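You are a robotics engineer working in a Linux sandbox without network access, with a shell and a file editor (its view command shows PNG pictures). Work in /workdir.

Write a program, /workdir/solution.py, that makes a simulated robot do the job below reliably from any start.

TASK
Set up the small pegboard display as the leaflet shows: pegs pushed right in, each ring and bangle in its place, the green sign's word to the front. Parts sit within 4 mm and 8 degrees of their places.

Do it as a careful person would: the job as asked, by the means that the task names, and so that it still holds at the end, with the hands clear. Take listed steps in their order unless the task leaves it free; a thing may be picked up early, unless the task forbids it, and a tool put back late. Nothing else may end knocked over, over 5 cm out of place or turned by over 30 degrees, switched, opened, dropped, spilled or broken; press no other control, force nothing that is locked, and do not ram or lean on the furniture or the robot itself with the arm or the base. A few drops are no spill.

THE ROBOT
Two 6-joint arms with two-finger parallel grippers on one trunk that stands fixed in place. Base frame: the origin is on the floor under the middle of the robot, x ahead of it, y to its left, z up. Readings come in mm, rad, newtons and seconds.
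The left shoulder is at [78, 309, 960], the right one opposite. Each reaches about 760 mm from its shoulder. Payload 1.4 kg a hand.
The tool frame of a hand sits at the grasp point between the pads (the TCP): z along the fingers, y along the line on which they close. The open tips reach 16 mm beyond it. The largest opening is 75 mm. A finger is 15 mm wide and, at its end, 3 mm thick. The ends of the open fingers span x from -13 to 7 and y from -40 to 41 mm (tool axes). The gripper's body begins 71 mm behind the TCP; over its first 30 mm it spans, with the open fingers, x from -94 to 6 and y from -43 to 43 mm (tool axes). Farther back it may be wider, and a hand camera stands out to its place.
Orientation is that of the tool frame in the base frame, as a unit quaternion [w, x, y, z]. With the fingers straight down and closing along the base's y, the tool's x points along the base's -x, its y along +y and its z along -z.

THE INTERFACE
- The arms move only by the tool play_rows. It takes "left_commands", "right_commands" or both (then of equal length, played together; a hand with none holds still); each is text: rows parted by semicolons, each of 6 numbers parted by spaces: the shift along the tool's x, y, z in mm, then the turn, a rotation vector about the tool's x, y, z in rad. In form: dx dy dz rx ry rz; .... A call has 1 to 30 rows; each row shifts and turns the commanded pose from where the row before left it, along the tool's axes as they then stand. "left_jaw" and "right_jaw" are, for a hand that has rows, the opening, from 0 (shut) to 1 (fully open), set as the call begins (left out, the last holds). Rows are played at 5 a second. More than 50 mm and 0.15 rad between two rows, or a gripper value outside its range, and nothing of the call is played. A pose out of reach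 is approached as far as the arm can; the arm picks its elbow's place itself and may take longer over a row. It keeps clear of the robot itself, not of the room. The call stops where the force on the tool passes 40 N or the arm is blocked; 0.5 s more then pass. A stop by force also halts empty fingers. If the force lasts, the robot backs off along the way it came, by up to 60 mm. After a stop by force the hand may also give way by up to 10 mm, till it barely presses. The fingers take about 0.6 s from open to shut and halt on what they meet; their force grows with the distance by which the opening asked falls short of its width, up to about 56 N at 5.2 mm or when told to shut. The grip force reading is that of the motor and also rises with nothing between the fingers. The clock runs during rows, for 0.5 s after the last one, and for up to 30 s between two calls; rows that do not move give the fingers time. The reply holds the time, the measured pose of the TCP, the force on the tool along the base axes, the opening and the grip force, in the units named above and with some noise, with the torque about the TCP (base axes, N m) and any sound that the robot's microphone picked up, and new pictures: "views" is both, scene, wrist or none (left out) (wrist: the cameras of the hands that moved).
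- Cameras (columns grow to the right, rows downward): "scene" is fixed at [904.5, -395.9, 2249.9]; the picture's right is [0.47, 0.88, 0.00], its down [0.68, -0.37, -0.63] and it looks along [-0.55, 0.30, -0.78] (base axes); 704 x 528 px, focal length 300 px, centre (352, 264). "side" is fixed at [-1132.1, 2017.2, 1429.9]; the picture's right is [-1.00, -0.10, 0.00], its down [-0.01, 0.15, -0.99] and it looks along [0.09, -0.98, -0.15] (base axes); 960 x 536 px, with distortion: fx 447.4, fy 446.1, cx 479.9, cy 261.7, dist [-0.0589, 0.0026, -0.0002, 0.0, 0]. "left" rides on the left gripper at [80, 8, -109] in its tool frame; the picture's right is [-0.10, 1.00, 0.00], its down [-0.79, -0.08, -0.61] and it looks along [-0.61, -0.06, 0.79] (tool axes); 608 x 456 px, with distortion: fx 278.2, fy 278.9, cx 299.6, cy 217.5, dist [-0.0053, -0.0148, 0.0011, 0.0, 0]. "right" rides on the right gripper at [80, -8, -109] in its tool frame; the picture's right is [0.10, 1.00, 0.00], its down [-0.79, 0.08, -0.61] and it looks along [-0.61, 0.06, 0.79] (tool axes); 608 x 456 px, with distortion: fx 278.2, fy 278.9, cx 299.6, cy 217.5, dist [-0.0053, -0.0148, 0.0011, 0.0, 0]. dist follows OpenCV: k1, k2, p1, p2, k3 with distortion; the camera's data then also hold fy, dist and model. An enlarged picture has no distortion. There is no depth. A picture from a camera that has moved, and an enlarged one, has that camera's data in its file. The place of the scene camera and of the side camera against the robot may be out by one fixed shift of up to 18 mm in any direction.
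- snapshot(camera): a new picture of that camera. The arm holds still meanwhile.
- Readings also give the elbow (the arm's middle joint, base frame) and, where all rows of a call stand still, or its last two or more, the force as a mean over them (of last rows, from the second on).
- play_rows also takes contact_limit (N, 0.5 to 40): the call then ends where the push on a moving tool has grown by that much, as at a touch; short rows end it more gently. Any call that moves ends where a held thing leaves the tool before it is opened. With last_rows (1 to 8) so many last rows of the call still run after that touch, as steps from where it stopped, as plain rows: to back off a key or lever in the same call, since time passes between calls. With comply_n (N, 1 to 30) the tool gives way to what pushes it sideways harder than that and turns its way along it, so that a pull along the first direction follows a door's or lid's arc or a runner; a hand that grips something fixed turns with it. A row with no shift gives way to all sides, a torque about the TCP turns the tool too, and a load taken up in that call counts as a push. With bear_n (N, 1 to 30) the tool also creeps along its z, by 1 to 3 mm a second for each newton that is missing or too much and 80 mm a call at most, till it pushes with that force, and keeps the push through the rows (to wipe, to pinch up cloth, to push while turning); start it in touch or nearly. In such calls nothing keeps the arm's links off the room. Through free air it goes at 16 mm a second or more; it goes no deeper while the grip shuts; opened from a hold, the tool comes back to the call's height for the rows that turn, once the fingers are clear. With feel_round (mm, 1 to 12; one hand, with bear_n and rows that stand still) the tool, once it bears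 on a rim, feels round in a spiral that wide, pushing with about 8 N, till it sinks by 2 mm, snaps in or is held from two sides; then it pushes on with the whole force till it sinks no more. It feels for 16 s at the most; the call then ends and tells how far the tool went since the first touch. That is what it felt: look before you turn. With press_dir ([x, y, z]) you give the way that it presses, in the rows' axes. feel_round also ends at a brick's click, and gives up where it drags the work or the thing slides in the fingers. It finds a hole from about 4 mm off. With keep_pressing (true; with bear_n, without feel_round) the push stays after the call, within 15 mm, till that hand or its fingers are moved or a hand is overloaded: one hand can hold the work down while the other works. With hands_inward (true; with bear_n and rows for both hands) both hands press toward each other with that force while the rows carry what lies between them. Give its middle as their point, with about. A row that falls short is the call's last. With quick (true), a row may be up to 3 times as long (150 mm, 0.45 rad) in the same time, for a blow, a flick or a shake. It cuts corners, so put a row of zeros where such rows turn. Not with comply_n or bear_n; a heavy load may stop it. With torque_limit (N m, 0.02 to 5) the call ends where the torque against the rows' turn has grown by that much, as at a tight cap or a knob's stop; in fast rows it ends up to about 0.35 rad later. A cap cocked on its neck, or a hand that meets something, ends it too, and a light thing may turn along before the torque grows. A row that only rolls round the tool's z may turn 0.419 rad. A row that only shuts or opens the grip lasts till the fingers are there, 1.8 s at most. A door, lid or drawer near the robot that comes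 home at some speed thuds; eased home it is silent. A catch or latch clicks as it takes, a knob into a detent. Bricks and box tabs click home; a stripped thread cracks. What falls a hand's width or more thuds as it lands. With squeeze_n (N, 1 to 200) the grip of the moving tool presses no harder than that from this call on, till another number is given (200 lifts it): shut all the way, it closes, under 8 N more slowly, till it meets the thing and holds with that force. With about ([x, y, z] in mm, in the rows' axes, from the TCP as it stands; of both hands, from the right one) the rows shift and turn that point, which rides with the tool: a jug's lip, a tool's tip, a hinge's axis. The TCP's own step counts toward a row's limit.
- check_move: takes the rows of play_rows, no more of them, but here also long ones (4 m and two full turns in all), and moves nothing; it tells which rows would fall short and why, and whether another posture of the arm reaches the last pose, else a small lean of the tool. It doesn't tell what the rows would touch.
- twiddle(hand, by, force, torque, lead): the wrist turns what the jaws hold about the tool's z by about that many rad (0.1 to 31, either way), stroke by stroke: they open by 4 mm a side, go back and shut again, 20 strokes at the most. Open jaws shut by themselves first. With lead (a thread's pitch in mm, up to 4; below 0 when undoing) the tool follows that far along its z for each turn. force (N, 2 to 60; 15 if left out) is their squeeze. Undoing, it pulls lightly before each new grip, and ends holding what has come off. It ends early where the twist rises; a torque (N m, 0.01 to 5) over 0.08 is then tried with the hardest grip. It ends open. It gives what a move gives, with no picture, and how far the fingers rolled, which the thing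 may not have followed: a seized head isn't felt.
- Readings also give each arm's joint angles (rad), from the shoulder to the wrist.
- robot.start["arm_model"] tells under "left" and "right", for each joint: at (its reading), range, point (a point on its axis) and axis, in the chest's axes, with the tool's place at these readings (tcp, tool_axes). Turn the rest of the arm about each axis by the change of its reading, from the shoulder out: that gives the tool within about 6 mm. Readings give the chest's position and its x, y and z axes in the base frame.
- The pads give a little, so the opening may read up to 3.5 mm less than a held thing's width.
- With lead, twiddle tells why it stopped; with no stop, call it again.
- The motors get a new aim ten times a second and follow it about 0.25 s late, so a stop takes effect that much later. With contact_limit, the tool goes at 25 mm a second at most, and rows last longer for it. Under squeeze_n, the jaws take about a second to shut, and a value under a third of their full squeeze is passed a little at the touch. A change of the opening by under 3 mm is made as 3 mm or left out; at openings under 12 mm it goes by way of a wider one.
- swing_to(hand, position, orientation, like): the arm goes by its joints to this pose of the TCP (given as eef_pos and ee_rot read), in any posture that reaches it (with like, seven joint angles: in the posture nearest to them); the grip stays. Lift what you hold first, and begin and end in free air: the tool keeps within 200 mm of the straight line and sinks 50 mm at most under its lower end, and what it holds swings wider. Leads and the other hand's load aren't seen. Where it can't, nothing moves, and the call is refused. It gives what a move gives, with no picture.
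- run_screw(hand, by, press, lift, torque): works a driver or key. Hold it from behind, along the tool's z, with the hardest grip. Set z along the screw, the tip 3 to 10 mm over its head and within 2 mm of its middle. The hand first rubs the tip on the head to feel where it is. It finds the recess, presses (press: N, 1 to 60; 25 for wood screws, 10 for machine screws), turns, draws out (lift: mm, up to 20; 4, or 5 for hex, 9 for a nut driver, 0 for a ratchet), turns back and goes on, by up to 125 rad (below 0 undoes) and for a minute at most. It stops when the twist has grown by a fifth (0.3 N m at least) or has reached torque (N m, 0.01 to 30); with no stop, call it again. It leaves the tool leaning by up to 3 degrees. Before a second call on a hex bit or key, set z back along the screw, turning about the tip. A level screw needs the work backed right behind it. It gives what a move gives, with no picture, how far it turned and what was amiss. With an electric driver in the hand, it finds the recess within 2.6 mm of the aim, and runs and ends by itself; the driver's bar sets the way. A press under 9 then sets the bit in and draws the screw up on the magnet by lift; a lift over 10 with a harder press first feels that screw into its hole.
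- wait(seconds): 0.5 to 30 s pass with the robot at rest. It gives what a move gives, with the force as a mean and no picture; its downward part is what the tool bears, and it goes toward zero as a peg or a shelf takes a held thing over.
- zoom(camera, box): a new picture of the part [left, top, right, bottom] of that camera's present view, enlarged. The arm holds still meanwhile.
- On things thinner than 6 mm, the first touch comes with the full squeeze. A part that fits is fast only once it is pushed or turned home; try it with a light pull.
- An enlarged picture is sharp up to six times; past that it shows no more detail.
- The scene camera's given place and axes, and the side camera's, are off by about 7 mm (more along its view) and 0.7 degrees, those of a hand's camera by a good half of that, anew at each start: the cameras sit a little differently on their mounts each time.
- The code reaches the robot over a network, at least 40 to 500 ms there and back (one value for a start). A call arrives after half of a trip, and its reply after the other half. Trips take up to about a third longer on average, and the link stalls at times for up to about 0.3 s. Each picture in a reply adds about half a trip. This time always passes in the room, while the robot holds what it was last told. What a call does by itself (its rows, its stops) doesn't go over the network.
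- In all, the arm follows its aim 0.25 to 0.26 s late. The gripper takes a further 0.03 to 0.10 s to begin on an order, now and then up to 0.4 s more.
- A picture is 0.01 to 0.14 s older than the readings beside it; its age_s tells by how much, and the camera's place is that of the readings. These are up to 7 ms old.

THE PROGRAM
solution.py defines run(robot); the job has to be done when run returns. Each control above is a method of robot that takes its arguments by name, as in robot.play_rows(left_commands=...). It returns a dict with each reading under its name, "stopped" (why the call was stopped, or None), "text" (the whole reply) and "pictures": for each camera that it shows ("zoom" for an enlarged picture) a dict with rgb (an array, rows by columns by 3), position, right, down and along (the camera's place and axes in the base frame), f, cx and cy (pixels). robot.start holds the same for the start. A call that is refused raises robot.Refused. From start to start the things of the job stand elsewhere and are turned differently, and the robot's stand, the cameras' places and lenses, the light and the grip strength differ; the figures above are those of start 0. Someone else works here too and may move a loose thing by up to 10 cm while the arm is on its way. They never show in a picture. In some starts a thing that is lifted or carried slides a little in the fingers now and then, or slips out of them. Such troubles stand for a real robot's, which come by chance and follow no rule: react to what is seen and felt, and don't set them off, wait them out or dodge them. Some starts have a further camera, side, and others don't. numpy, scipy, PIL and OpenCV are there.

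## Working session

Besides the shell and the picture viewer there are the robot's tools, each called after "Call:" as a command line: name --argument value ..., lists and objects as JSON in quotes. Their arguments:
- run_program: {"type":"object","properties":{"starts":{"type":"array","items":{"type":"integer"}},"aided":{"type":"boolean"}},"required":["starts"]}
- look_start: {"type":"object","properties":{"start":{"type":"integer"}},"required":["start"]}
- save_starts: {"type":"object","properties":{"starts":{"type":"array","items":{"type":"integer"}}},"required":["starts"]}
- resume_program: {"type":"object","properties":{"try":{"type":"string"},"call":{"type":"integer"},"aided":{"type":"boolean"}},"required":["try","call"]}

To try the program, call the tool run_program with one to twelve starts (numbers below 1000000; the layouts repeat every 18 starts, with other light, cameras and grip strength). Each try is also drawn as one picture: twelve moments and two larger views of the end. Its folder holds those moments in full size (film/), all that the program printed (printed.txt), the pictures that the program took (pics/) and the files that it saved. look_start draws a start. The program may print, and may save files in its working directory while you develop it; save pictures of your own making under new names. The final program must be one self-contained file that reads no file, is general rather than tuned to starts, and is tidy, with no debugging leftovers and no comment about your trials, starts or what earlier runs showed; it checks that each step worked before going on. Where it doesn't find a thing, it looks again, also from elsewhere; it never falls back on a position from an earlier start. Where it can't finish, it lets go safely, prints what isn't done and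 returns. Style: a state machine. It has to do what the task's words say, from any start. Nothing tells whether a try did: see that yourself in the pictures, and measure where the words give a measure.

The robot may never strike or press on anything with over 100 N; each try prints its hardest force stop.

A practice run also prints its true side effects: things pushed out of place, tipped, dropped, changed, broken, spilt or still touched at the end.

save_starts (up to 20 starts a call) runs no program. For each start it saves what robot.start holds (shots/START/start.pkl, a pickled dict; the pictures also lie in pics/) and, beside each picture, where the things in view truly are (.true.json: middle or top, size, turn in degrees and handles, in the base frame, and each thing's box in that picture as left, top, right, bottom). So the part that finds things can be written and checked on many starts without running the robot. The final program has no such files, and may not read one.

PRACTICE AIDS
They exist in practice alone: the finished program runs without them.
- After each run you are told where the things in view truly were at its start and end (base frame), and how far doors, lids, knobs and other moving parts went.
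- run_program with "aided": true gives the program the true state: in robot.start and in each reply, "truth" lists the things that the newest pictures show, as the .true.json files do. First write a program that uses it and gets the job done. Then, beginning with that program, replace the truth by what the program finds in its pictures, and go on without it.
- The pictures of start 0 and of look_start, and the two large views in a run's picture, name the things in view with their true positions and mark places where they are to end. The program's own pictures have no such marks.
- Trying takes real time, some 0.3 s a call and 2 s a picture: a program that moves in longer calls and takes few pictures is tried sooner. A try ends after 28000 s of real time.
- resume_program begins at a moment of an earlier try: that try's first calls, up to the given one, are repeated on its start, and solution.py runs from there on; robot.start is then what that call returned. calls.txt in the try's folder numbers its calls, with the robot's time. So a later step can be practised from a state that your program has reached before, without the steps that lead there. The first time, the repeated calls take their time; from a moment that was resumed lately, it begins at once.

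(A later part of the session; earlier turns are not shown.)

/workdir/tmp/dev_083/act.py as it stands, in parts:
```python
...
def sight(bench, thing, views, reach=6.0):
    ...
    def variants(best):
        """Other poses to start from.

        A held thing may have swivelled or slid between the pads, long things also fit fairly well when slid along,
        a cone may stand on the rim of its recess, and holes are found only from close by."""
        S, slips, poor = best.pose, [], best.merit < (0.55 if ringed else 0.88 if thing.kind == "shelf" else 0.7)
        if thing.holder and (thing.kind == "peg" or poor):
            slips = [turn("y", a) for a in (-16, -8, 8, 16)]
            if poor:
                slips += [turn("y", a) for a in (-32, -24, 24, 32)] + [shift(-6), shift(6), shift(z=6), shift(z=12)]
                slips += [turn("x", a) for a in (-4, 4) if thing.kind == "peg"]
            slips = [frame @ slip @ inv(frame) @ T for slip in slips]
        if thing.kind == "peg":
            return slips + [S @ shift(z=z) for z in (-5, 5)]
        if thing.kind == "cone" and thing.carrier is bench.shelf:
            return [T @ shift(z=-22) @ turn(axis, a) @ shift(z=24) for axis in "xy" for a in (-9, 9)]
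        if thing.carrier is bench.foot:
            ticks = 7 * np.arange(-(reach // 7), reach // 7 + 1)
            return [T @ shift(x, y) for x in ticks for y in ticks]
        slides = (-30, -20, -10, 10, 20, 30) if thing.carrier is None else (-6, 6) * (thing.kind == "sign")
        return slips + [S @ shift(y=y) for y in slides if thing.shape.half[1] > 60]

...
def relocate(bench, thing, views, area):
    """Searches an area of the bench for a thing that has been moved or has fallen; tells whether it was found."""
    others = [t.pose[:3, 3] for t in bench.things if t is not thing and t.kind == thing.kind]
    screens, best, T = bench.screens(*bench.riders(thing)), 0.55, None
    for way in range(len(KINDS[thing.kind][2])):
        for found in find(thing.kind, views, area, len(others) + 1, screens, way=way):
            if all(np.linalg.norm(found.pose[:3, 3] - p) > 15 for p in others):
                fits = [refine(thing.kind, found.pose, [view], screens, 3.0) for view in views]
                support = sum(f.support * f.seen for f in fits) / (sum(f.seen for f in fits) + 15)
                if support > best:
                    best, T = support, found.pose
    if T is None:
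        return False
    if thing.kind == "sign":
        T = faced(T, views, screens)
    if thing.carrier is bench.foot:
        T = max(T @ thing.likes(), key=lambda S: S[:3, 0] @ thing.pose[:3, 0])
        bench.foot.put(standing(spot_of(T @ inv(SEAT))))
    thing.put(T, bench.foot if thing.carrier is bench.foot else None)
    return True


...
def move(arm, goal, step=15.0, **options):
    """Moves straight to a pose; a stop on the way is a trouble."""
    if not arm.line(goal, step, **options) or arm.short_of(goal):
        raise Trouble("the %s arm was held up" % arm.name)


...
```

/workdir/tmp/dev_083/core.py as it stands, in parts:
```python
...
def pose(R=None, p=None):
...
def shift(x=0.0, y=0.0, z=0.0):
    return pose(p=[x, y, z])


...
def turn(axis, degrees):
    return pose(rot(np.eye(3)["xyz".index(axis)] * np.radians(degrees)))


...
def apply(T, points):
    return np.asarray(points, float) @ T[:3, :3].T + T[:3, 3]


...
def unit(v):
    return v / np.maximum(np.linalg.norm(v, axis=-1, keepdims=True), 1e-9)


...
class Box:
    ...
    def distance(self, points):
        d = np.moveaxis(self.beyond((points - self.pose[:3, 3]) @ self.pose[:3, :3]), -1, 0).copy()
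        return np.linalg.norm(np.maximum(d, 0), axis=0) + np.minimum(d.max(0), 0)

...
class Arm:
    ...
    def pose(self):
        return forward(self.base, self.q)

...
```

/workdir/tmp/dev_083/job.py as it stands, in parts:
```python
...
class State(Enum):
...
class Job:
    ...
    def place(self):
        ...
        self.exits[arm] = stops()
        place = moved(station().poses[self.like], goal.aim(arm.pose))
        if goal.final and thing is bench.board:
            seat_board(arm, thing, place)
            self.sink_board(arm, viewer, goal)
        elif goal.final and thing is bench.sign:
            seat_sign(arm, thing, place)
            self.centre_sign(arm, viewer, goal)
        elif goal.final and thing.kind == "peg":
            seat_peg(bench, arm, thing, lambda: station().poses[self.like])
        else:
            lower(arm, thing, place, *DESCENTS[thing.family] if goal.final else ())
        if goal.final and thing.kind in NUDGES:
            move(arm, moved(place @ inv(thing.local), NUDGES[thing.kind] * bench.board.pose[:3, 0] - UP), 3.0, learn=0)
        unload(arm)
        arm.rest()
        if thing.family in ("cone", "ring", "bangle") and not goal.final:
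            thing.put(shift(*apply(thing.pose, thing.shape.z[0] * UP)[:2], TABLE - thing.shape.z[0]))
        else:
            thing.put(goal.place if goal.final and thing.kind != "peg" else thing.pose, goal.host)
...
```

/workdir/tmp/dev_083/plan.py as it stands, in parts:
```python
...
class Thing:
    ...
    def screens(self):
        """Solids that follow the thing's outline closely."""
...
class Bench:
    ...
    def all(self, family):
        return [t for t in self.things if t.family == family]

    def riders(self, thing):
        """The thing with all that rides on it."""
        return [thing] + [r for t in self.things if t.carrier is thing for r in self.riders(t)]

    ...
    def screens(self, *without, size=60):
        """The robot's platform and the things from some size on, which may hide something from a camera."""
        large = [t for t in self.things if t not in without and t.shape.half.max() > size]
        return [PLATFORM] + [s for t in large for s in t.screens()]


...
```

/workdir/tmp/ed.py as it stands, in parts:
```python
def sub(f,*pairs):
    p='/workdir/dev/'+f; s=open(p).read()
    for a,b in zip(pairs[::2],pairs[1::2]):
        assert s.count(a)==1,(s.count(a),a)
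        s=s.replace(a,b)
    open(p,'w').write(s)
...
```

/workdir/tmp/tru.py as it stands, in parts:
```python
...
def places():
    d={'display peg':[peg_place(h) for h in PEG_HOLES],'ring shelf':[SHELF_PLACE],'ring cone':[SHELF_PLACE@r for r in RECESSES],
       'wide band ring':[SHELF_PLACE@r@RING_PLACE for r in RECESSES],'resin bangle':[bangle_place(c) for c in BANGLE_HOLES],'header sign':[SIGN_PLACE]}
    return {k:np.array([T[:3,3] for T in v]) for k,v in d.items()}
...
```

```bash
cd /workdir && cat dev/find.py; cat tmp/ed.py; cat tmp/lg.py; cat tmp/t083.txt; cat tmp/ev.py
```

```text
from see import *
#BEGIN


# ---------------------------------------------------------------- finding the parts

FLAT = np.eye(4)
# Shape, colour, and the ways it may lie, the usual one first: turn about y, height, period of the turn about z.
KINDS = {"foot": (FOOT, "foot", [(0, 17.0, 360)]),
         "board": (BOARD, "board", [(0, 125.0, 180)]),
         "shelf": (SHELF, "shelf", [(0, 8.5, 180), (180, 8.5, 180), (90, 25.0, 360)]),
         "sign": (SIGN, "green", [(0, 22.3, 180), (90, 15.8, 360), (180, 22.3, 180)]),
         "peg": (PEG, "peg", [(90, 19.0, 360), (92, 7.8, 360)]),
         "cone": (CONE, "cone", [(0, 24.0, 0), (105, 9.9, 360), (96, 12.4, 360)]),
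         "ring": (RING, "gold", [(0, 4.5, 0), (90, 11.4, 180)])}
KINDS.update({colour: (BANGLE, colour, [(0, 8.0, 0)]) for colour in ("orange", "teal", "pink", "purple")})
COUNTS = {"peg": 6, "cone": 2, "ring": 2}
BENCH = (160, 860, -480, 520)
CELL = 2.0


def votes(picture, grid, views, boxes=(), steep=2):
    """Mean, over the views that see them, of a picture's values at the points of a grid."""
    total, weights = 0.0, 0.0
    for view in views:
        weight = (view.sample(view.open, grid) > 250) * np.abs(unit(grid - view.eye)[..., 2]) ** steep
        if len(boxes):
            weight[weight > 0] *= ~hidden(view.eye, grid[weight > 0], boxes)
        if weight.any():
            total, weights = total + weight * view.sample(picture(view), grid), weights + weight
    return (total / (weights + 0.012 * len(views)) + 0 * grid[..., 0]).astype(np.float32)


def coloured(colour):
    return lambda view: likeness(tint(view.blurred(0.5)) - view.arm.grey, colour).astype(np.float32)


def holed(view):
    """Dark spots on the board's colour."""
    image = view.blurred(1.0)
    closed = cv2.morphologyEx(image, cv2.MORPH_CLOSE, np.ones((17, 17), np.uint8))
    around = cv2.erode(likeness(tint(closed) - view.arm.grey, "board"), np.ones((9, 9), np.uint8))
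    return (np.clip((tint(closed) - tint(image))[..., 0] / 0.3, 0, 1) * around).astype(np.float32)


def stencil(shape, T):
    """Weights that score a shape's outline from above: positive on it, negative round it."""
    n = int((np.linalg.norm(shape.half) + 10) / CELL)
    grid = ground(-n * CELL, n * CELL + 1, -n * CELL, n * CELL + 1, CELL, 0)
    body = np.any([shape.inside(apply(inv(T), grid + z * UP)) for z in (-0.7 * shape.half.min(), 0, 3)], 0)
    away = cv2.distanceTransform(np.uint8(~body), cv2.DIST_L2, 3) * CELL
    rim = (away > 2.5) & (away < 9)
    return (body / body.sum() - rim / rim.sum()).astype(np.float32)


def peaks(scores, poses, grid, count, half):
    """The best poses by a stack of score maps, one map for each orientation."""
    best, which, found = scores.max(0), scores.argmax(0), []
    for _ in range(count):
        at = np.unravel_index(best.argmax(), best.shape)
        found.append((float(best[at]), moved(poses[which[at]], grid[at] * [1, 1, 0])))
        best[Box(found[-1][1], half).distance(grid + found[-1][1][2, 3] * UP) < 12] = -1
    return found


def guesses(kind, way, views, area, count, boxes=()):
    """Rough poses, with their scores, of things of a kind that lie in one of its ways within an area of the bench."""
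    shape, colour, ways = KINDS[kind]
    (tilt, height, period), grid = ways[way], ground(*area, CELL, 0)
    yaws = np.arange(-period / 2, period / 2 + 1e-6, 4)
    poses = [shift(z=TABLE + height) @ turn("z", yaw) @ turn("y", tilt) for yaw in yaws]
    if kind == "board":
        levels = {TABLE + height + hole[2] for hole in HOLES.values()}
        maps = [votes(holed, grid + level * UP, views, boxes, 0) for level in levels]
        vote = sum(cv2.GaussianBlur(cv2.dilate(m, np.ones((3, 3))), (0, 0), 2) for m in maps) / len(maps)
        steps = [[(T[:3, :3] @ HOLES[0, column])[:2] / CELL for column in range(5)] for T in poses]
        scores = [sum(np.roll(vote, step.round().astype(int), (0, 1)) for step in row) / 5 for row in steps]
    else:
        level = 1.3 * height if way else height + {"foot": 12, "sign": 16, "cone": -18}.get(kind, 1)
        vote = votes(coloured(colour), grid + (TABLE + level) * UP, views, boxes)
        stencils = [stencil(shape, pose(T[:3, :3])) for T in poses]
        scores = [cv2.filter2D(vote, -1, weights, borderType=cv2.BORDER_CONSTANT) for weights in stencils]
    taken = np.any([box.distance(grid + (TABLE + 12) * UP) < 6 + shape.half.min() for box in boxes], 0)
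    return peaks(np.array(scores) - taken, poses, grid, count, shape.half)


def resting_play(kind, T, reach, level=True):
    """How freely a thing on the bench may shift and turn in a fit, and the frame for that."""
    lift, lean = (1.0, 0.5) if level else (8.0, 2.0)
    if kind == "board":
        return [reach, reach, max(lift, 2), lean, 5.0, 5.0], T
    return [reach, reach, lift, lean, lean, 5.0], pose(p=T[:3, 3])


def refine(kind, T, views, boxes=(), reach=6.0, level=True):
    """Fits a thing that lies on the bench, from a rough pose."""
    play, frame = resting_play(kind, T, reach, level)
    return fit(*KINDS[kind][:2], T, views, play, reach, boxes, frame)


def find(kind, views, area=BENCH, count=1, boxes=(), level=True, way=0):
    """Fits of the things of a kind that the views show in an area, the most trustworthy first."""
    shape, fits = KINDS[kind][0], []
    for score, T in guesses(kind, way, views, area, count + 6, boxes):
        if score < 0.2 or len(fits) > count + 1 - sum(f.support > 0.8 for f in fits) // count:
            break
        starts = [T]
        if KINDS[kind][2][way][2] == 360:
            starts.append(moved(turn("z", 180) @ pose(T[:3, :3]), T[:3, 3]))
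        if kind in ("sign", "shelf"):
            starts += [S @ shift(y=y) for S in starts for y in (-10, 10)]
        if kind == "board":
            T = T @ shift(x=9 * np.sign(sum(T[:3, 0] @ (T[:3, 3] - v.eye) for v in views)))
            starts = [T @ shift(y=y) @ turn("y", lean) for y in (-45, 0, 45) for lean in (-3, 3)]
        reach = 6.0 if level else 10.0
        best = max((refine(kind, S, views, boxes, reach, level) for S in starts), key=lambda f: f.support)
        best.score = score
        if not level or abs(best.pose[2, 3] - T[2, 3]) < 6:
            fits.append(best)
    fits.sort(key=lambda f: -f.support - f.score)
    return [f for n, f in enumerate(fits)
            if all(np.linalg.norm(f.pose[:3, 3] - g.pose[:3, 3]) > shape.half.min() + 8 for g in fits[:n])]


def lined_up(fits, views, boxes):
    """The pegs lie side by side in their cradle: the best fit tells where to look for the rest, which count most."""
    row = [refine("peg", f.pose @ shift(y=36.3 * k), views, boxes) for f in fits[:1] for k in range(-5, 6)]
    strays = [f for f in fits if all(np.linalg.norm((f.pose - g.pose)[:3, 3]) > 15 for g in row)]
    return sorted(row + strays, key=lambda f: 0.2 * (f in strays) - f.support)


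def reframe(M, views):
    """Moves the whole calibrated frame."""
    for arm in {v.arm for v in views}:
        arm.base = M @ arm.base
    for view in views:
        view.place()


def lettering(T, side, views, boxes):
    """Contrast of the print on one face of the sign; an unseen face gets a value between blank and printed."""
    y, z = np.meshgrid(np.arange(-58.0, 59), np.arange(-9.0, 13))
    face = apply(T, np.stack([0 * y + side * SIGN.half[0], y, z], -1))
    total, weights = 0.027 * 0.005, 0.005
    for view in views:
        back = view.eye - face.mean((0, 1))
        detail = side * (back @ T[:3, 0]) / (back @ back) * view.f[0]
        seen = (view.sample(view.open, face) > 250) & ~hidden(view.eye, face.reshape(-1, 3), boxes).reshape(y.shape)
        if detail > 0.1 and seen.mean() > 0.6:
            light = tint(view.sample(view.rgb, face))[..., 0]
            marks = cv2.GaussianBlur(light - cv2.blur(light, (15, 1)), (0, 0), 1.3)
            total, weights = total + detail ** 2 * marks[seen].std(), weights + detail ** 2
    return total / weights


def level_by(things):
    """The move of the frame that puts fitted things (kind, pose) at their heights over a level bench."""
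    points = np.array([T[:3, 3] for _, T in things])
    middle = points.mean(0)
    rows = np.c_[np.ones(len(points)), points[:, 1] - middle[1], middle[0] - points[:, 0]]
    short = TABLE + np.array([KINDS[kind][2][0][1] for kind, _ in things]) - points[:, 2]
    rise, *tilt = least_squares(lambda x: rows @ x - short, np.zeros(3), loss="cauchy", f_scale=0.7).x
    return pose(rot(np.r_[tilt, 0]), middle + rise * UP) @ pose(p=-middle)


def inventory(views):
    """Levels the calibrated frame and finds the kit: a list of (kind, pose)."""
    feet = find("foot", views, level=False)
    if not feet:
        return []
    F = feet[0].pose
    reframe(shift(*F[:2, 3], TABLE + 17) @ turn("z", yaw_of(F)) @ inv(F), views)
    things, boxes = [], []
    for kind in KINDS:
        fits = find(kind, views, BENCH, COUNTS.get(kind, 1), boxes)
        for found in (lined_up(fits, views, boxes) if kind == "peg" else fits)[:COUNTS.get(kind, 1)]:
            if found.support > 0.45:
                things.append((kind, found.pose))
                boxes += [Box(found.pose, KINDS[kind][0].half)] * (kind in ("foot", "board"))

    def refined(level):
        return [(kind, refine(kind, T, views, boxes * (kind not in ("foot", "board")), 3.0, level).pose)
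                for kind, T in things]

    M = level_by([thing for thing in refined(False) if thing[0] != "board"])
    reframe(M, views)
    things, boxes = [(kind, M @ T) for kind, T in things], [Box(M @ box.pose, box.half) for box in boxes]
    return [(kind, faced(T, views, boxes) if kind == "sign" else T) for kind, T in refined(True)]


def faced(T, views, boxes):
    """The pose of the sign, turned so that its word is on the front face."""
    return T @ turn("z", 180) if lettering(T, 1, views, boxes) > lettering(T, -1, views, boxes) else T


def matted(view):
    tints = tint(view.blurred(1.0)) - view.arm.grey
    return np.float32((np.hypot(tints[..., 1], tints[..., 2]) < 0.075) & (tints[..., 0] < 0.22))
def sub(f,*pairs):
    p='/workdir/dev/'+f; s=open(p).read()
    for a,b in zip(pairs[::2],pairs[1::2]):
        assert s.count(a)==1,(s.count(a),a)
        s=s.replace(a,b)
    open(p,'w').write(s)
def cut(f,a,b,new):
    p='/workdir/dev/'+f; s=open(p).read(); i=s.index(a); j=s.index(b,i+1) if b else len(s)
    open(p,'w').write(s[:i]+new+s[j:])
"offline access to a run: job state at a mark and arm poses at calls"
import sys; sys.path.insert(0,'/workdir/dev')
from dbg import *
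import os
def at(run,call):
    f='/workdir/runs/'+run
    m=max(int(x[:-4]) for x in os.listdir(f+'/marks') if int(x[:-4])<=call)
    j,state,E,start=unmark(f,m); return j,state,E,m
def replay(run,c0,c1):
    j,state,E,m=at(run,c0)
    for e in pickle.load(open('/workdir/runs/%s/log.pkl'%run,'rb')):
        if m<e['n']<=c1:
            if 'left_eef_pos' in e['r']:
                for a in j.arms: a.update(e['r'])
            if e['n']>=c0: yield e,j

def sighting(path):
    d=pickle.load(open(path,'rb')); v=d['view']; v.rgb=cv2.imdecode(v.rgb,1); v.open=v.free(); return d
def views_of(run):
    f='/workdir/runs/'+run; log=pickle.load(open(f+'/log.pkl','rb')); pics=sorted(glob.glob(f+'/pics/*.json'),key=lambda p:int(os.path.basename(p).split('_')[0]))
    shots=[e for e in log if e['name'] in('zoom','snapshot')]; out={}
    for e,p in zip(shots,pics[-len(shots):]):
        for e2,j in replay(run,e['n']-1,e['n']): pass
        d=json.load(open(p)); d['rgb']=cv2.imread(p[:-4]+'png')[...,::-1]
        out[e['n']]=View(next(a for a in j.arms if a.name==e['kw']['camera']),d),j
    return out
def views_in(run,c0,c1):
    "job at the mark before c0 and the views taken between two calls"
    f='/workdir/runs/'+run; log=pickle.load(open(f+'/log.pkl','rb'))
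    pics=sorted([p for p in glob.glob(f+'/pics/*.json') if not os.path.basename(p).startswith('000_')],key=lambda p:int(os.path.basename(p).split('_')[0]))
    shots=[e['n'] for e in log if e['name'] in('zoom','snapshot')]; names=dict(zip(shots,pics[-len(shots):])); out={}
    for e,j in replay(run,c0,c1):
        if e['n'] in names:
            p=names[e['n']]; d=json.load(open(p)); d['rgb']=cv2.imread(p[:-4]+'png')[...,::-1]
            out[e['n']]=View(next(a for a in j.arms if a.name==e['kw']['camera']),d)
    return j,out
238 F 527 45 757 -68 B 533 48 864 p 470 120 809 504 37 810 538 -47 855 470 119 945 503 36 945 537 -48 945 S 484 77 818 c 470 112 846 498 44 846 r 470 112 856 497 44 856 b 535 -50 830 466 115 920 498 36 920
218 F 491 -5 757 -78 B 498 -4 864 p 468 -9 810 485 -98 855 448 78 945 466 -10 945 484 -98 945 S 455 34 818 c 448 71 846 463 -1 846 r 447 71 856 462 -1 856 b 481 -98 830 445 76 920 464 -11 920 479 -99 920
230 F 540 77 757 -69 B 547 79 864 p 486 153 810 518 68 809 550 -16 855 484 151 945 516 68 945 549 -17 945 S 499 109 818 c 511 77 846 486 142 846 r 486 142 856 511 77 856 b 544 -17 830 481 151 920 512 68 920
234 F 541 99 757 -58 B 546 103 864 p 520 86 810 567 11 855 471 162 945 519 86 945 566 10 945 S 493 121 818 c 512 92 846 474 152 846 r 512 92 856 b 565 8 830 469 160 920 515 86 920 562 9 920 G 545 101 990
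244 F 551 -236 757 -121 B 557 -240 864 p 577 -146 810 530 -224 810 483 -300 855 576 -146 945 529 -222 944 482 -299 944 S 551 -183 818 c 533 -213 846 570 -153 846 r 569 -153 856 533 -213 856 b 479 -297 830 572 -143 920 525 -218 920
233 F 578 28 757 -44 B 582 33 864 p 496 74 809 560 11 809 625 -52 854 496 72 944 559 10 944 624 -53 944 S 525 40 818 c 499 67 846 550 16 846 r 499 66 856 b 622 -56 830 494 69 920 556 8 920 620 -54 920
217 F 505 94 757 -72 B 512 95 864 p 455 172 809 483 86 809 510 1 855 454 171 945 481 86 945 509 0 945 S 465 128 817 c 454 162 846 477 92 846 r 454 162 856 476 92 856 b 505 -2 830 450 171 920 476 86 920
219 F 614 162 757 -60 B 620 166 864 p 548 228 809 594 150 810 638 74 855 547 227 944 592 150 944 638 72 944 S 567 187 818 c 550 217 846 586 156 846 b 634 73 830 546 226 920 590 146 920 635 70 920 G 619 165 990
221 F 539 21 757 -74 B 546 24 864 p 491 101 809 516 15 809 541 -71 855 489 102 945 515 15 945 540 -71 945 S 500 57 817 c 510 22 846 490 91 846 b 538 -72 830 485 102 920 511 15 920 536 -73 920 G 544 24 990
231 F 537 10 757 -76 B 544 11 864 p 492 90 809 514 3 809 536 -84 855 490 91 944 513 3 945 535 -84 944 S 499 46 817 c 508 9 846 491 79 846 r 490 79 856 b 532 -86 830 487 91 920 510 2 920 532 -87 920
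"true end offsets from pasted numbers: name | F x y z yaw | B x y z | parts: kind letter + x y z ..."
from tru import *
AB=dict(p='display peg',S='ring shelf',c='ring cone',r='wide band ring',b='resin bangle',G='header sign')
for line in sys.stdin:
    w=line.split()
    if not w: continue
    items=[];k=None;buf=[]
    for x in w[1:]:
        if x.isalpha(): k=x
        else:
            buf.append(float(x))
            if len(buf)==(4 if k=='F' else 3): items.append((k,np.array(buf))); buf=[]
    d=dict(items); R=turn('z',(d['F'][3]+180)%180-90)
    # the yaw is rounded; refine it within half a degree from the y-symmetric parts
    def offs(B): 
        out=[]
        for k,p in items:
            if k in AB:
                e=apply(inv(B),p)-places()[AB[k]]; n=np.linalg.norm(e,axis=1).argmin(); out.append((k+str(n),e[n]))
        return out
    for name,B in (('foot',pose(p=d['F'][:3])@R@SEAT),('board',pose(p=d['B'])@R)):
        o=offs(B); o.sort(key=lambda x:-np.linalg.norm(x[1]))
        print(w[0],name,'B%s'%apply(inv(B),d['B']) if name=='foot' else '',' '.join('%s %.1f%s'%(k,np.linalg.norm(e),e) for k,e in o[:4]))
```

```bash
cd /workdir/tmp && cat > e1.py <<'EOF'
from ed import *
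sub('job.py','''        if goal.final and thing.kind == "peg":
            return State.PRESS
''','''        if goal.final and thing.kind == "peg":
            move(arm, self.exits[arm][0])
            return State.PRESS
''')
sub('act.py','''            slips = [turn("y", a) for a in (-16, -8, 8, 16)]
            if poor:
                slips += [turn("y", a) for a in (-32, -24, 24, 32)] + [shift(-6), shift(6), shift(z=6), shift(z=12)]
''','''            # Seen from its tip, a cone does not show how it leans.
            end_on = thing.kind == "cone" and unit(views[0].eye - T[:3, 3]) @ T[:3, 2] > 0.93
            slips = [turn("y", a) for a in (-16, -8, 8, 16, -32, -24, 24, 32)[:8 if poor else 4] if not end_on]
            if poor:
                slips += [shift(-6), shift(6), shift(z=6), shift(z=12)]
''','''    screens, best, T = bench.screens(*bench.riders(thing)), 0.55, None
''','''    screens, best, T = bench.screens(*bench.riders(thing)), 0.55, None
    taken = bench.clutter[:1] + [bench.rack] * (thing is not bench.board)
''','''            if all(np.linalg.norm(found.pose[:3, 3] - p) > 15 for p in others):
                fits''','''            point = found.pose[:3, 3]
            if all(np.linalg.norm(point - p) > 15 for p in others) and all(s.distance(point) > -3 for s in taken):
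                fits''')
EOF
python e1.py && ls t0*.txt; cat tru.py; python ev.py < t083.txt
```

```text
t082.txt
t083.txt
"true offsets of all mounted things in the board's frame"
import sys,pickle; sys.path.insert(0,'/workdir/dev')
from job import *
np.set_printoptions(precision=1,suppress=True,linewidth=200)
def places():
    d={'display peg':[peg_place(h) for h in PEG_HOLES],'ring shelf':[SHELF_PLACE],'ring cone':[SHELF_PLACE@r for r in RECESSES],
       'wide band ring':[SHELF_PLACE@r@RING_PLACE for r in RECESSES],'resin bangle':[bangle_place(c) for c in BANGLE_HOLES],'header sign':[SIGN_PLACE]}
    return {k:np.array([T[:3,3] for T in v]) for k,v in d.items()}
def offsets(truth):
    f=[t for t in truth if t['name']=='display foot']; b=[t for t in truth if t['name']=='small pegboard']
    if not f or not b: return []
    B=pose(p=b[0]['centre'])@turn('z',(f[0]['yaw']+180)%180-90)
    out=[]
    for t in truth:
        if t['name'] in places() and 'centre' in t:
            p=apply(inv(B),t['centre']); d=p-places()[t['name']]; k=np.linalg.norm(d,axis=1).argmin()
            if np.linalg.norm(d[k])<15: out.append((t['name'],k,d[k]))
    return out
if __name__=='__main__':
    for e in pickle.load(open('/workdir/runs/%s/log.pkl'%sys.argv[1],'rb')):
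        if e['r'].get('truth') and int(sys.argv[3])<=e['n']<=int(sys.argv[4]):
            o=[x for x in offsets(e['r']['truth']) if sys.argv[2] in x[0]]
            if o: print(e['n'],*['%d%s'%(k,d) for _,k,d in o])
238 foot B[-1.6  0.5  0.5] b1 4.1[-3.   2.5 -1. ] b0 3.9[-3.1 -2.2 -1. ] p4 3.6[-3.4  0.6 -1. ] p5 3.5[-3.3  0.  -1. ]
238 board  b0 3.5[-1.5 -2.8 -1.5] c0 3.3[ 1.1  1.9 -2.5] r0 3.3[ 1.1  1.9 -2.5] c1 3.0[ 1.6  0.4 -2.5]
218 foot B[-1.2 -0.5  0.5] b2 4.2[-4.   0.5 -1. ] p5 4.1[-3.9  0.5 -1. ] p4 3.4[-3.2  0.3 -1. ] r0 3.2[ 0.   2.5 -2. ]
218 board  c0 4.3[ 2.2  2.8 -2.5] r0 4.1[ 1.2  3.  -2.5] b2 3.4[-2.8  1.  -1.5] c1 3.4[ 1.9  1.2 -2.5]
230 foot B[-1.  -0.6  0.5] p3 3.7[-3.5 -0.8 -1. ] p4 3.5[-3.4  0.2 -1. ] p5 3.3[-3. -1. -1.] b3 3.0[-2.7  0.8 -1. ]
230 board  c1 3.4[ 1.2  2.  -2.5] r1 3.4[ 1.2  2.  -2.5] b1 2.9[-1.1  2.3 -1.5] p4 2.9[-2.4  0.8 -1.5]
234 foot B[-1.9  0.7  0.5] p5 4.1[-3.7  1.3 -1. ] p3 3.9[-3.7  0.5 -1. ] G0 3.9[-3.8 -0.4  0.7] b2 3.8[-2.6  2.5 -1. ]
234 board  c0 2.8[ 0.4 -1.3 -2.5] c1 2.7[ 0.8 -0.3 -2.5] r1 2.7[ 0.8 -0.3 -2.5] S0 2.6[ 0.1 -1.6 -2. ]
244 foot B[-1.  -0.3  0.5] p5 4.9[-4.4  0.5 -2. ] b1 4.9[-4.3  2.  -1. ] p4 4.4[-3.8  0.7 -2. ] b3 3.3[-3.   0.6 -1. ]
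244 board  b1 4.3[-3.3  2.4 -1.5] p5 4.3[-3.4  0.8 -2.5] p4 3.9[-2.8  1.  -2.5] c1 3.2[ 1.   1.8 -2.5]
233 foot B[-1.9  0.6  0.5] p5 4.6[-4.1  0.6 -2. ] p4 4.5[-3.9  1.2 -2. ] b2 3.9[-2.6  2.8 -1. ] p3 3.7[-3.1 -0.4 -2. ]
233 board  c0 4.1[ 2.3  2.3 -2.5] c1 3.5[ 1.   2.2 -2.5] r0 3.4[ 1.6  1.6 -2.5] p5 3.3[-2.2  0.  -2.5]
217 foot B[-1.3 -1.2  0.5] b1 3.3[-2.8  1.4 -1. ] p5 3.2[-3.  -0.6 -1. ] p4 3.2[-3.  -0.2 -1. ] c1 3.0[ 0.  -2.2 -2. ]
217 board  b1 3.3[-1.5  2.6 -1.5] S0 3.3[ 1.   0.9 -3. ] c1 3.0[ 1.3 -1.  -2.5] c0 2.8[ 1.   0.6 -2.5]
219 foot B[-1.1  0.5  0.5] p3 3.8[-3.3 -0.2 -2. ] p4 3.5[-2.8  0.6 -2. ] b3 3.1[ 0.1  2.9 -1. ] p5 2.8[-2.   0.1 -2. ]
219 board  p3 3.4[-2.2 -0.7 -2.5] c0 3.1[ 0.4 -1.8 -2.5] b3 3.1[ 1.1  2.5 -1.5] p4 3.1[-1.7  0.1 -2.5]
221 foot B[-0.7  1.   0.5] p3 4.0[-3.5  1.6 -1. ] b0 3.7[-2.3  2.7 -1. ] G0 3.1[-2.6  1.5  0.7] p4 2.8[-2.5  0.8 -1. ]
221 board  p3 3.2[-2.8  0.7 -1.5] S0 3.1[ 0.4 -0.6 -3. ] p0 2.9[-1.1 -0.8 -2.5] b0 2.9[-1.6  1.8 -1.5]
231 foot B[-1.2 -0.7  0.5] p3 4.3[-3.8 -0.  -2. ] c1 3.7[-1.1 -3.  -2. ] r0 3.7[-1.7 -2.7 -2. ] c0 3.6[-0.7 -2.9 -2. ]
231 board  p3 3.6[-2.5  0.7 -2.5] c0 3.4[ 0.5 -2.2 -2.5] c1 3.4[ 0.1 -2.2 -2.5] r0 3.2[-0.4 -2.  -2.5]
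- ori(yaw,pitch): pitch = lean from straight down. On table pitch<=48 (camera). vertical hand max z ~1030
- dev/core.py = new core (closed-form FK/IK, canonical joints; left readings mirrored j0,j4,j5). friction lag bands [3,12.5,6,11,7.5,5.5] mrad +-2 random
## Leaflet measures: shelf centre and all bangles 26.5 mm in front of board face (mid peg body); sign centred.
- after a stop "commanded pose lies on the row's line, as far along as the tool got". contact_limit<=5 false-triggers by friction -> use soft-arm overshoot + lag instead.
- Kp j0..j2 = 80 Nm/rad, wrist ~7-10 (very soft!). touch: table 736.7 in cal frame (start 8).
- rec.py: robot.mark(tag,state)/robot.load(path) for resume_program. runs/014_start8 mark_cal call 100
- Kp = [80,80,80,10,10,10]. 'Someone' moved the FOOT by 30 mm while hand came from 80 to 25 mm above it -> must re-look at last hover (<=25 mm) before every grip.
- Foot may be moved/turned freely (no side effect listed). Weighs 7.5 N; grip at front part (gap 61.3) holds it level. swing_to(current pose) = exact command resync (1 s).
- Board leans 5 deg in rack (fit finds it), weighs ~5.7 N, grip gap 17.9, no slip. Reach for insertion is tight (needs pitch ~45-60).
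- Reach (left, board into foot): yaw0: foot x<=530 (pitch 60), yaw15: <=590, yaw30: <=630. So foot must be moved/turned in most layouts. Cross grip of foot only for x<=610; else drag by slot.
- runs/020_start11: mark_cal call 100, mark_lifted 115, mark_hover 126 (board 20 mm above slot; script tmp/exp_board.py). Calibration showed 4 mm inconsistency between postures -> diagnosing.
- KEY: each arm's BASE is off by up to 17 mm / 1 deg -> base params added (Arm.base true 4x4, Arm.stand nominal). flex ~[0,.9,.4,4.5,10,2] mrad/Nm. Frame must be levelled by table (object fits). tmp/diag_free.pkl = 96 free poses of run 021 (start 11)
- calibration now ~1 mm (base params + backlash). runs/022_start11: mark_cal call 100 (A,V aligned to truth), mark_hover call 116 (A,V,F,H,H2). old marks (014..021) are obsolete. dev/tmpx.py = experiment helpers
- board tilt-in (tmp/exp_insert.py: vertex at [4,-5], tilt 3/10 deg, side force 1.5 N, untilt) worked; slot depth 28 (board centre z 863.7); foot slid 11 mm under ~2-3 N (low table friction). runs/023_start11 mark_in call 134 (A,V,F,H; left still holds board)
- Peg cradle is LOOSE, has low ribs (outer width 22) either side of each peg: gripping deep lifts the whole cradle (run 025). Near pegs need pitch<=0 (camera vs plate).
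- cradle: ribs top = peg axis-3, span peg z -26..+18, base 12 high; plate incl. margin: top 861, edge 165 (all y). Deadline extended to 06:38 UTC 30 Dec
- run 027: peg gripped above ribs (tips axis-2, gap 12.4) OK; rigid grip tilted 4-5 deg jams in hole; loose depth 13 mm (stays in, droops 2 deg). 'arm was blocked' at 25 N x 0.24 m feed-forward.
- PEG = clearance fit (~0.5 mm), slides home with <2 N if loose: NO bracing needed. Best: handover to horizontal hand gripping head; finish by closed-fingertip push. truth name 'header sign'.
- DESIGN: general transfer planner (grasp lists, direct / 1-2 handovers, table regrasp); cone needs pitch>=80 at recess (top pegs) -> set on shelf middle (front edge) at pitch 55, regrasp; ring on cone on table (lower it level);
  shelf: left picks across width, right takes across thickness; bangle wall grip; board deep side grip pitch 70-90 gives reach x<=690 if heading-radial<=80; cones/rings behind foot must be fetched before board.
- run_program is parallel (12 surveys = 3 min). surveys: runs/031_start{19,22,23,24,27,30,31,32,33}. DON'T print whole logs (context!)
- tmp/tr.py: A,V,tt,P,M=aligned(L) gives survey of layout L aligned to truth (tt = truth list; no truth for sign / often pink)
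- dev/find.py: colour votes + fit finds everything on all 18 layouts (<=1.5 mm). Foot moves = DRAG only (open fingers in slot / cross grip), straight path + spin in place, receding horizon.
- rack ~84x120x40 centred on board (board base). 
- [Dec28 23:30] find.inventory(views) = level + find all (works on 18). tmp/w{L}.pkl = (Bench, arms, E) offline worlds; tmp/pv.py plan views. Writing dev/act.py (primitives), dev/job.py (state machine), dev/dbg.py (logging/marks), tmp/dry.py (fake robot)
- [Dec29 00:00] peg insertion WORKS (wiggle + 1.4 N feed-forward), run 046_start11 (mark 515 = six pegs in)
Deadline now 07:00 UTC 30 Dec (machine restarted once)
```

```bash
cd /workdir && grep -n "^SHELF\|^CONE\|^RING\|^BANGLE\|^PEG\|^FOOT\|^BOARD\|^SIGN\|^HOLES" -A3 dev/see.py dev/core.py | head -60; ls runs/083 runs/083/* | head -60
```

```text
dev/see.py:81:HOLES = {(row, column): np.array([0.0, 90.0 - 45 * column, 82.5 - 45 * row]) for row in range(4) for column in range(5)}
dev/see.py:82:FOOT = Block((125, 300, 34), [((8.25, 0, 17), (9.4, 130.7, 28))], spacing=5.0)
dev/see.py:83:BOARD = Block((18, 260, 235), bores=[(h, 0, 5.0, 10) for h in HOLES.values()], spacing=4.0)
dev/see.py:84:SHELF = Block((50, 140, 17), [((0, y, -8.5), (30, 7.7, 7)) for y in (-45, 45)],
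dev/see.py-85-              [((0, y, 8.5), 2, 15.8, 4) for y in (-36, 36)], 3.0)
dev/see.py:86:SIGN = Block((31.5, 140, 44.6), [((0, 0, -22.3), (9.8, 80, 14))], spacing=3.0)
dev/see.py:87:PEG = Turned([(6.3, -39), (9, -36), (9, -32), (7, -30.2), (7, 21.3), (4.9, 21.5), (4.9, 37.4), (3.6, 38.8)],
dev/see.py-88-             0, (0, 1, 2))
dev/see.py:89:CONE = Turned([(12.5, -24), (13.9, -22.6), (13.9, -13.5), (4.35, 22), (1.2, 24)], 0, (0,))
dev/see.py:90:RING = Turned([(10.6, -4.5), (11.4, -2.2), (11.4, 2.2), (10.6, 4.5)], 9.0, (3, 0))
dev/see.py:91:RINGED = Turned([(12.5, -24), (13.9, -22.6), (13.9, -13.5), (8.8, 5.4), (10.6, 5.5), (11.4, 7.8), (11.4, 12.2),
dev/see.py-92-                 (10.6, 14.5), (9, 14.55), (6.35, 14.6), (4.35, 22), (1.2, 24)], 0, (0, 4, 7, 8))
dev/see.py:93:BANGLE = Turned([(34.45, -8), (36.15, -4.3), (37.25, -1.2), (37.25, 1.2), (36.15, 4.3), (34.45, 8)], 31.65, (0, 5))
dev/see.py-94-
dev/see.py-95-
dev/see.py-96-# ---------------------------------------------------------------- fitting a shape to picturesls: cannot access 'runs/083': No such file or directory
ls: cannot access 'runs/083/*': No such file or directory
```

```bash
cd /workdir/tmp && cat > ev2.py <<'EOF'
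"true end offsets in the (leaning) board's frame from pasted numbers; yaw refined within its rounding"
from tru import *
AB=dict(p='display peg',S='ring shelf',c='ring cone',r='wide band ring',b='resin bangle',G='header sign')
ALL={}
for line in sys.stdin:
    w=line.split()
    if not w: continue
    items=[];k=None;buf=[]
    for x in w[1:]:
        if x.isalpha(): k=x
        else:
            buf.append(float(x))
            if len(buf)==(4 if k=='F' else 3): items.append((k,np.array(buf))); buf=[]
    d=dict(items); y0=(d['F'][3]+180)%180-90
    def offs(B):
        out=[]
        for k,p in items:
            if k in AB:
                e=apply(inv(B),p)-places()[AB[k]]; n=np.linalg.norm(e,axis=1).argmin(); out.append((k+str(n),e[n]))
        return out
    def frame(y,lean=0.8): return pose(p=np.r_[d['B'][:2],863.7])@turn('z',y)@turn('y',-lean)
    y=min(np.arange(y0-.5,y0+.51,.1),key=lambda y:sum((e[0]+0.7)**2 for k,e in offs(frame(y)) if k[0]=='p')+3*(y-y0)**2)
    o=offs(frame(y)); 
    for k,e in o: ALL.setdefault(k if k[0]!='p' else 'p'+'lu'[int(k[1])>2],[]).append(e)
    o.sort(key=lambda x:-np.linalg.norm(x[1]))
    print(w[0],' '.join('%s %.1f%s'%(k,np.linalg.norm(e),e) for k,e in o[:3]),'| S',dict(o).get('S0'))
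if len(sys.argv)>1:
    for k,v in sorted(ALL.items()): v=np.array(v); print(k,len(v),v.mean(0),v.std(0),'max %.1f'%np.linalg.norm(v,axis=1).max())
EOF
cat t082.txt t083.txt | python ev2.py s; ls ../runs | tail -14
```

```text
204 p1 2.4[-1.6  0.6 -1.8] S0 2.4[ 0.8 -0.5 -2.2] c1 2.3[ 1.  -1.2 -1.7] | S [ 0.8 -0.5 -2.2]
205 b1 2.5[ 2.1 -1.2 -0.7] S0 2.2[ 0.2  0.1 -2.2] b2 2.2[ 1.2  1.7 -0.7] | S [ 0.2  0.1 -2.2]
206 c0 2.4[ 1.1  1.4 -1.7] S0 2.4[ 0.5 -0.7 -2.2] p0 2.2[-1.3 -0.2 -1.8] | S [ 0.5 -0.7 -2.2]
207 b1 2.9[-0.7 -2.7 -0.7] p1 2.4[-1.7  0.3 -1.8] p0 2.3[-1.5 -0.4 -1.8] | S [-0.1 -0.4 -2.2]
209 b1 2.8[ 0.9  2.6 -0.7] b3 2.5[-1.1  2.1 -0.7] p0 2.3[-1.5  0.1 -1.8] | S [ 0.5 -0.5 -2.2]
211 c0 3.2[ 0.4  2.6 -1.7] S0 2.7[ 0.5  1.4 -2.2] c1 2.5[ 0.9  1.6 -1.7] | S [ 0.5  1.4 -2.2]
212 c0 3.2[ 1.6 -2.2 -1.7] S0 2.8[ 1.4 -0.9 -2.2] b3 2.7[ 1.2  2.4 -0.7] | S [ 1.4 -0.9 -2.2]
214 p0 2.5[-1.5 -1.  -1.8] c0 2.4[ 1.7  0.1 -1.7] S0 2.4[ 0.6 -0.6 -2.2] | S [ 0.6 -0.6 -2.2]
215 S0 2.4[-0.4  0.8 -2.2] p4 2.2[-1.   0.9 -1.8] p1 2.1[-0.7  0.8 -1.8] | S [-0.4  0.8 -2.2]
216 b0 3.5[-0.6  3.4 -0.7] c0 2.8[ 1.6  1.5 -1.7] c1 2.2[ 1.4  0.2 -1.7] | S [ 0.5  0.  -1.2]
220 b0 3.1[ 1.3 -2.7 -0.7] c1 2.7[ 1.7  1.3 -1.7] b1 2.7[ 0.6  2.5 -0.7] | S [-0.2 -0.7 -1.2]
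238 b0 2.9[-0.6 -2.7 -0.7] r0 2.9[ 1.1  2.  -1.7] c0 2.8[ 1.   2.  -1.7] | S [ 0.4  0.3 -1.2]
218 c0 3.3[ 1.4  2.5 -1.7] r0 3.3[ 0.5  2.7 -1.7] c1 2.5[ 1.6  1.  -1.7] | S [ 0.4  0.9 -1.2]
230 r1 2.9[ 1.1  2.  -1.7] c1 2.8[ 0.9  2.  -1.7] b3 2.7[-2.2  1.5 -0.7] | S [ 0.8  0.2 -1.2]
234 b1 2.4[ 1.   2.  -0.7] c0 2.1[ 0.2 -1.3 -1.7] S0 2.1[-0.5 -1.6 -1.2] | S [-0.5 -1.6 -1.2]
244 b1 3.4[-2.5  2.2 -0.7] p5 2.6[-1.8  0.6 -1.7] p4 2.5[-1.7  0.8 -1.7] | S [ 0.1  0.6 -1.2]
233 c0 3.3[ 1.8  2.2 -1.7] c1 2.8[ 0.8  2.1 -1.7] r0 2.6[ 1.2  1.5 -1.7] | S [ 0.1  0.7 -1.2]
217 b1 2.7[-0.7  2.5 -0.7] S0 2.4[ 0.3  0.8 -2.2] c1 2.3[ 1.  -1.1 -1.7] | S [ 0.3  0.8 -2.2]
219 b0 3.0[ 2.8 -0.8 -0.7] b3 2.8[ 0.   2.7 -0.7] c0 2.4[ 0.7 -1.6 -1.7] | S [-0.2 -0.1 -1.2]
221 p1 2.4[-1.6 -0.2 -1.8] p0 2.4[-1.4 -0.7 -1.8] S0 2.2[-0.  -0.4 -2.2] | S [-0.  -0.4 -2.2]
231 c0 2.7[ 0.7 -2.  -1.7] c1 2.7[-0.1 -2.  -1.7] r0 2.5[-0.1 -1.8 -1.7] | S [-0.1  0.  -2.2]
G0 7 [0.3 0.4 0.5] [0.4 1.  0. ] max 2.0
S0 21 [ 0.3 -0.  -1.8] [0.4 0.7 0.5] max 2.8
b0 21 [ 0.4 -0.1 -0.7] [0.9 1.7 0. ] max 3.5
b1 21 [ 0.3  0.4 -0.7] [1.  1.7 0. ] max 3.4
b2 12 [ 0.2 -0.2 -0.7] [0.7 1.4 0. ] max 2.3
b3 21 [-0.3  0.3 -0.7] [0.9 1.4 0. ] max 2.8
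c0 19 [ 0.9  0.4 -1.6] [0.5 1.5 0.4] max 3.3
c1 21 [ 0.9  0.  -1.7] [0.5 1.1 0. ] max 2.8
pl 58 [-1.1  0.2 -1.3] [0.4 0.6 0.5] max 2.5
pu 63 [-0.7  0.2 -1. ] [0.4 0.7 0.4] max 2.6
r0 15 [ 0.4  0.4 -1.6] [0.8 1.2 0.5] max 3.3
r1 14 [ 0.6  0.3 -1.7] [0.4 1.  0. ] max 2.9
082_start216
082_start220
083_start217
083_start218
083_start219
083_start221
083_start228
083_start230
083_start231
083_start233
083_start234
083_start238
083_start244
083_start256
```

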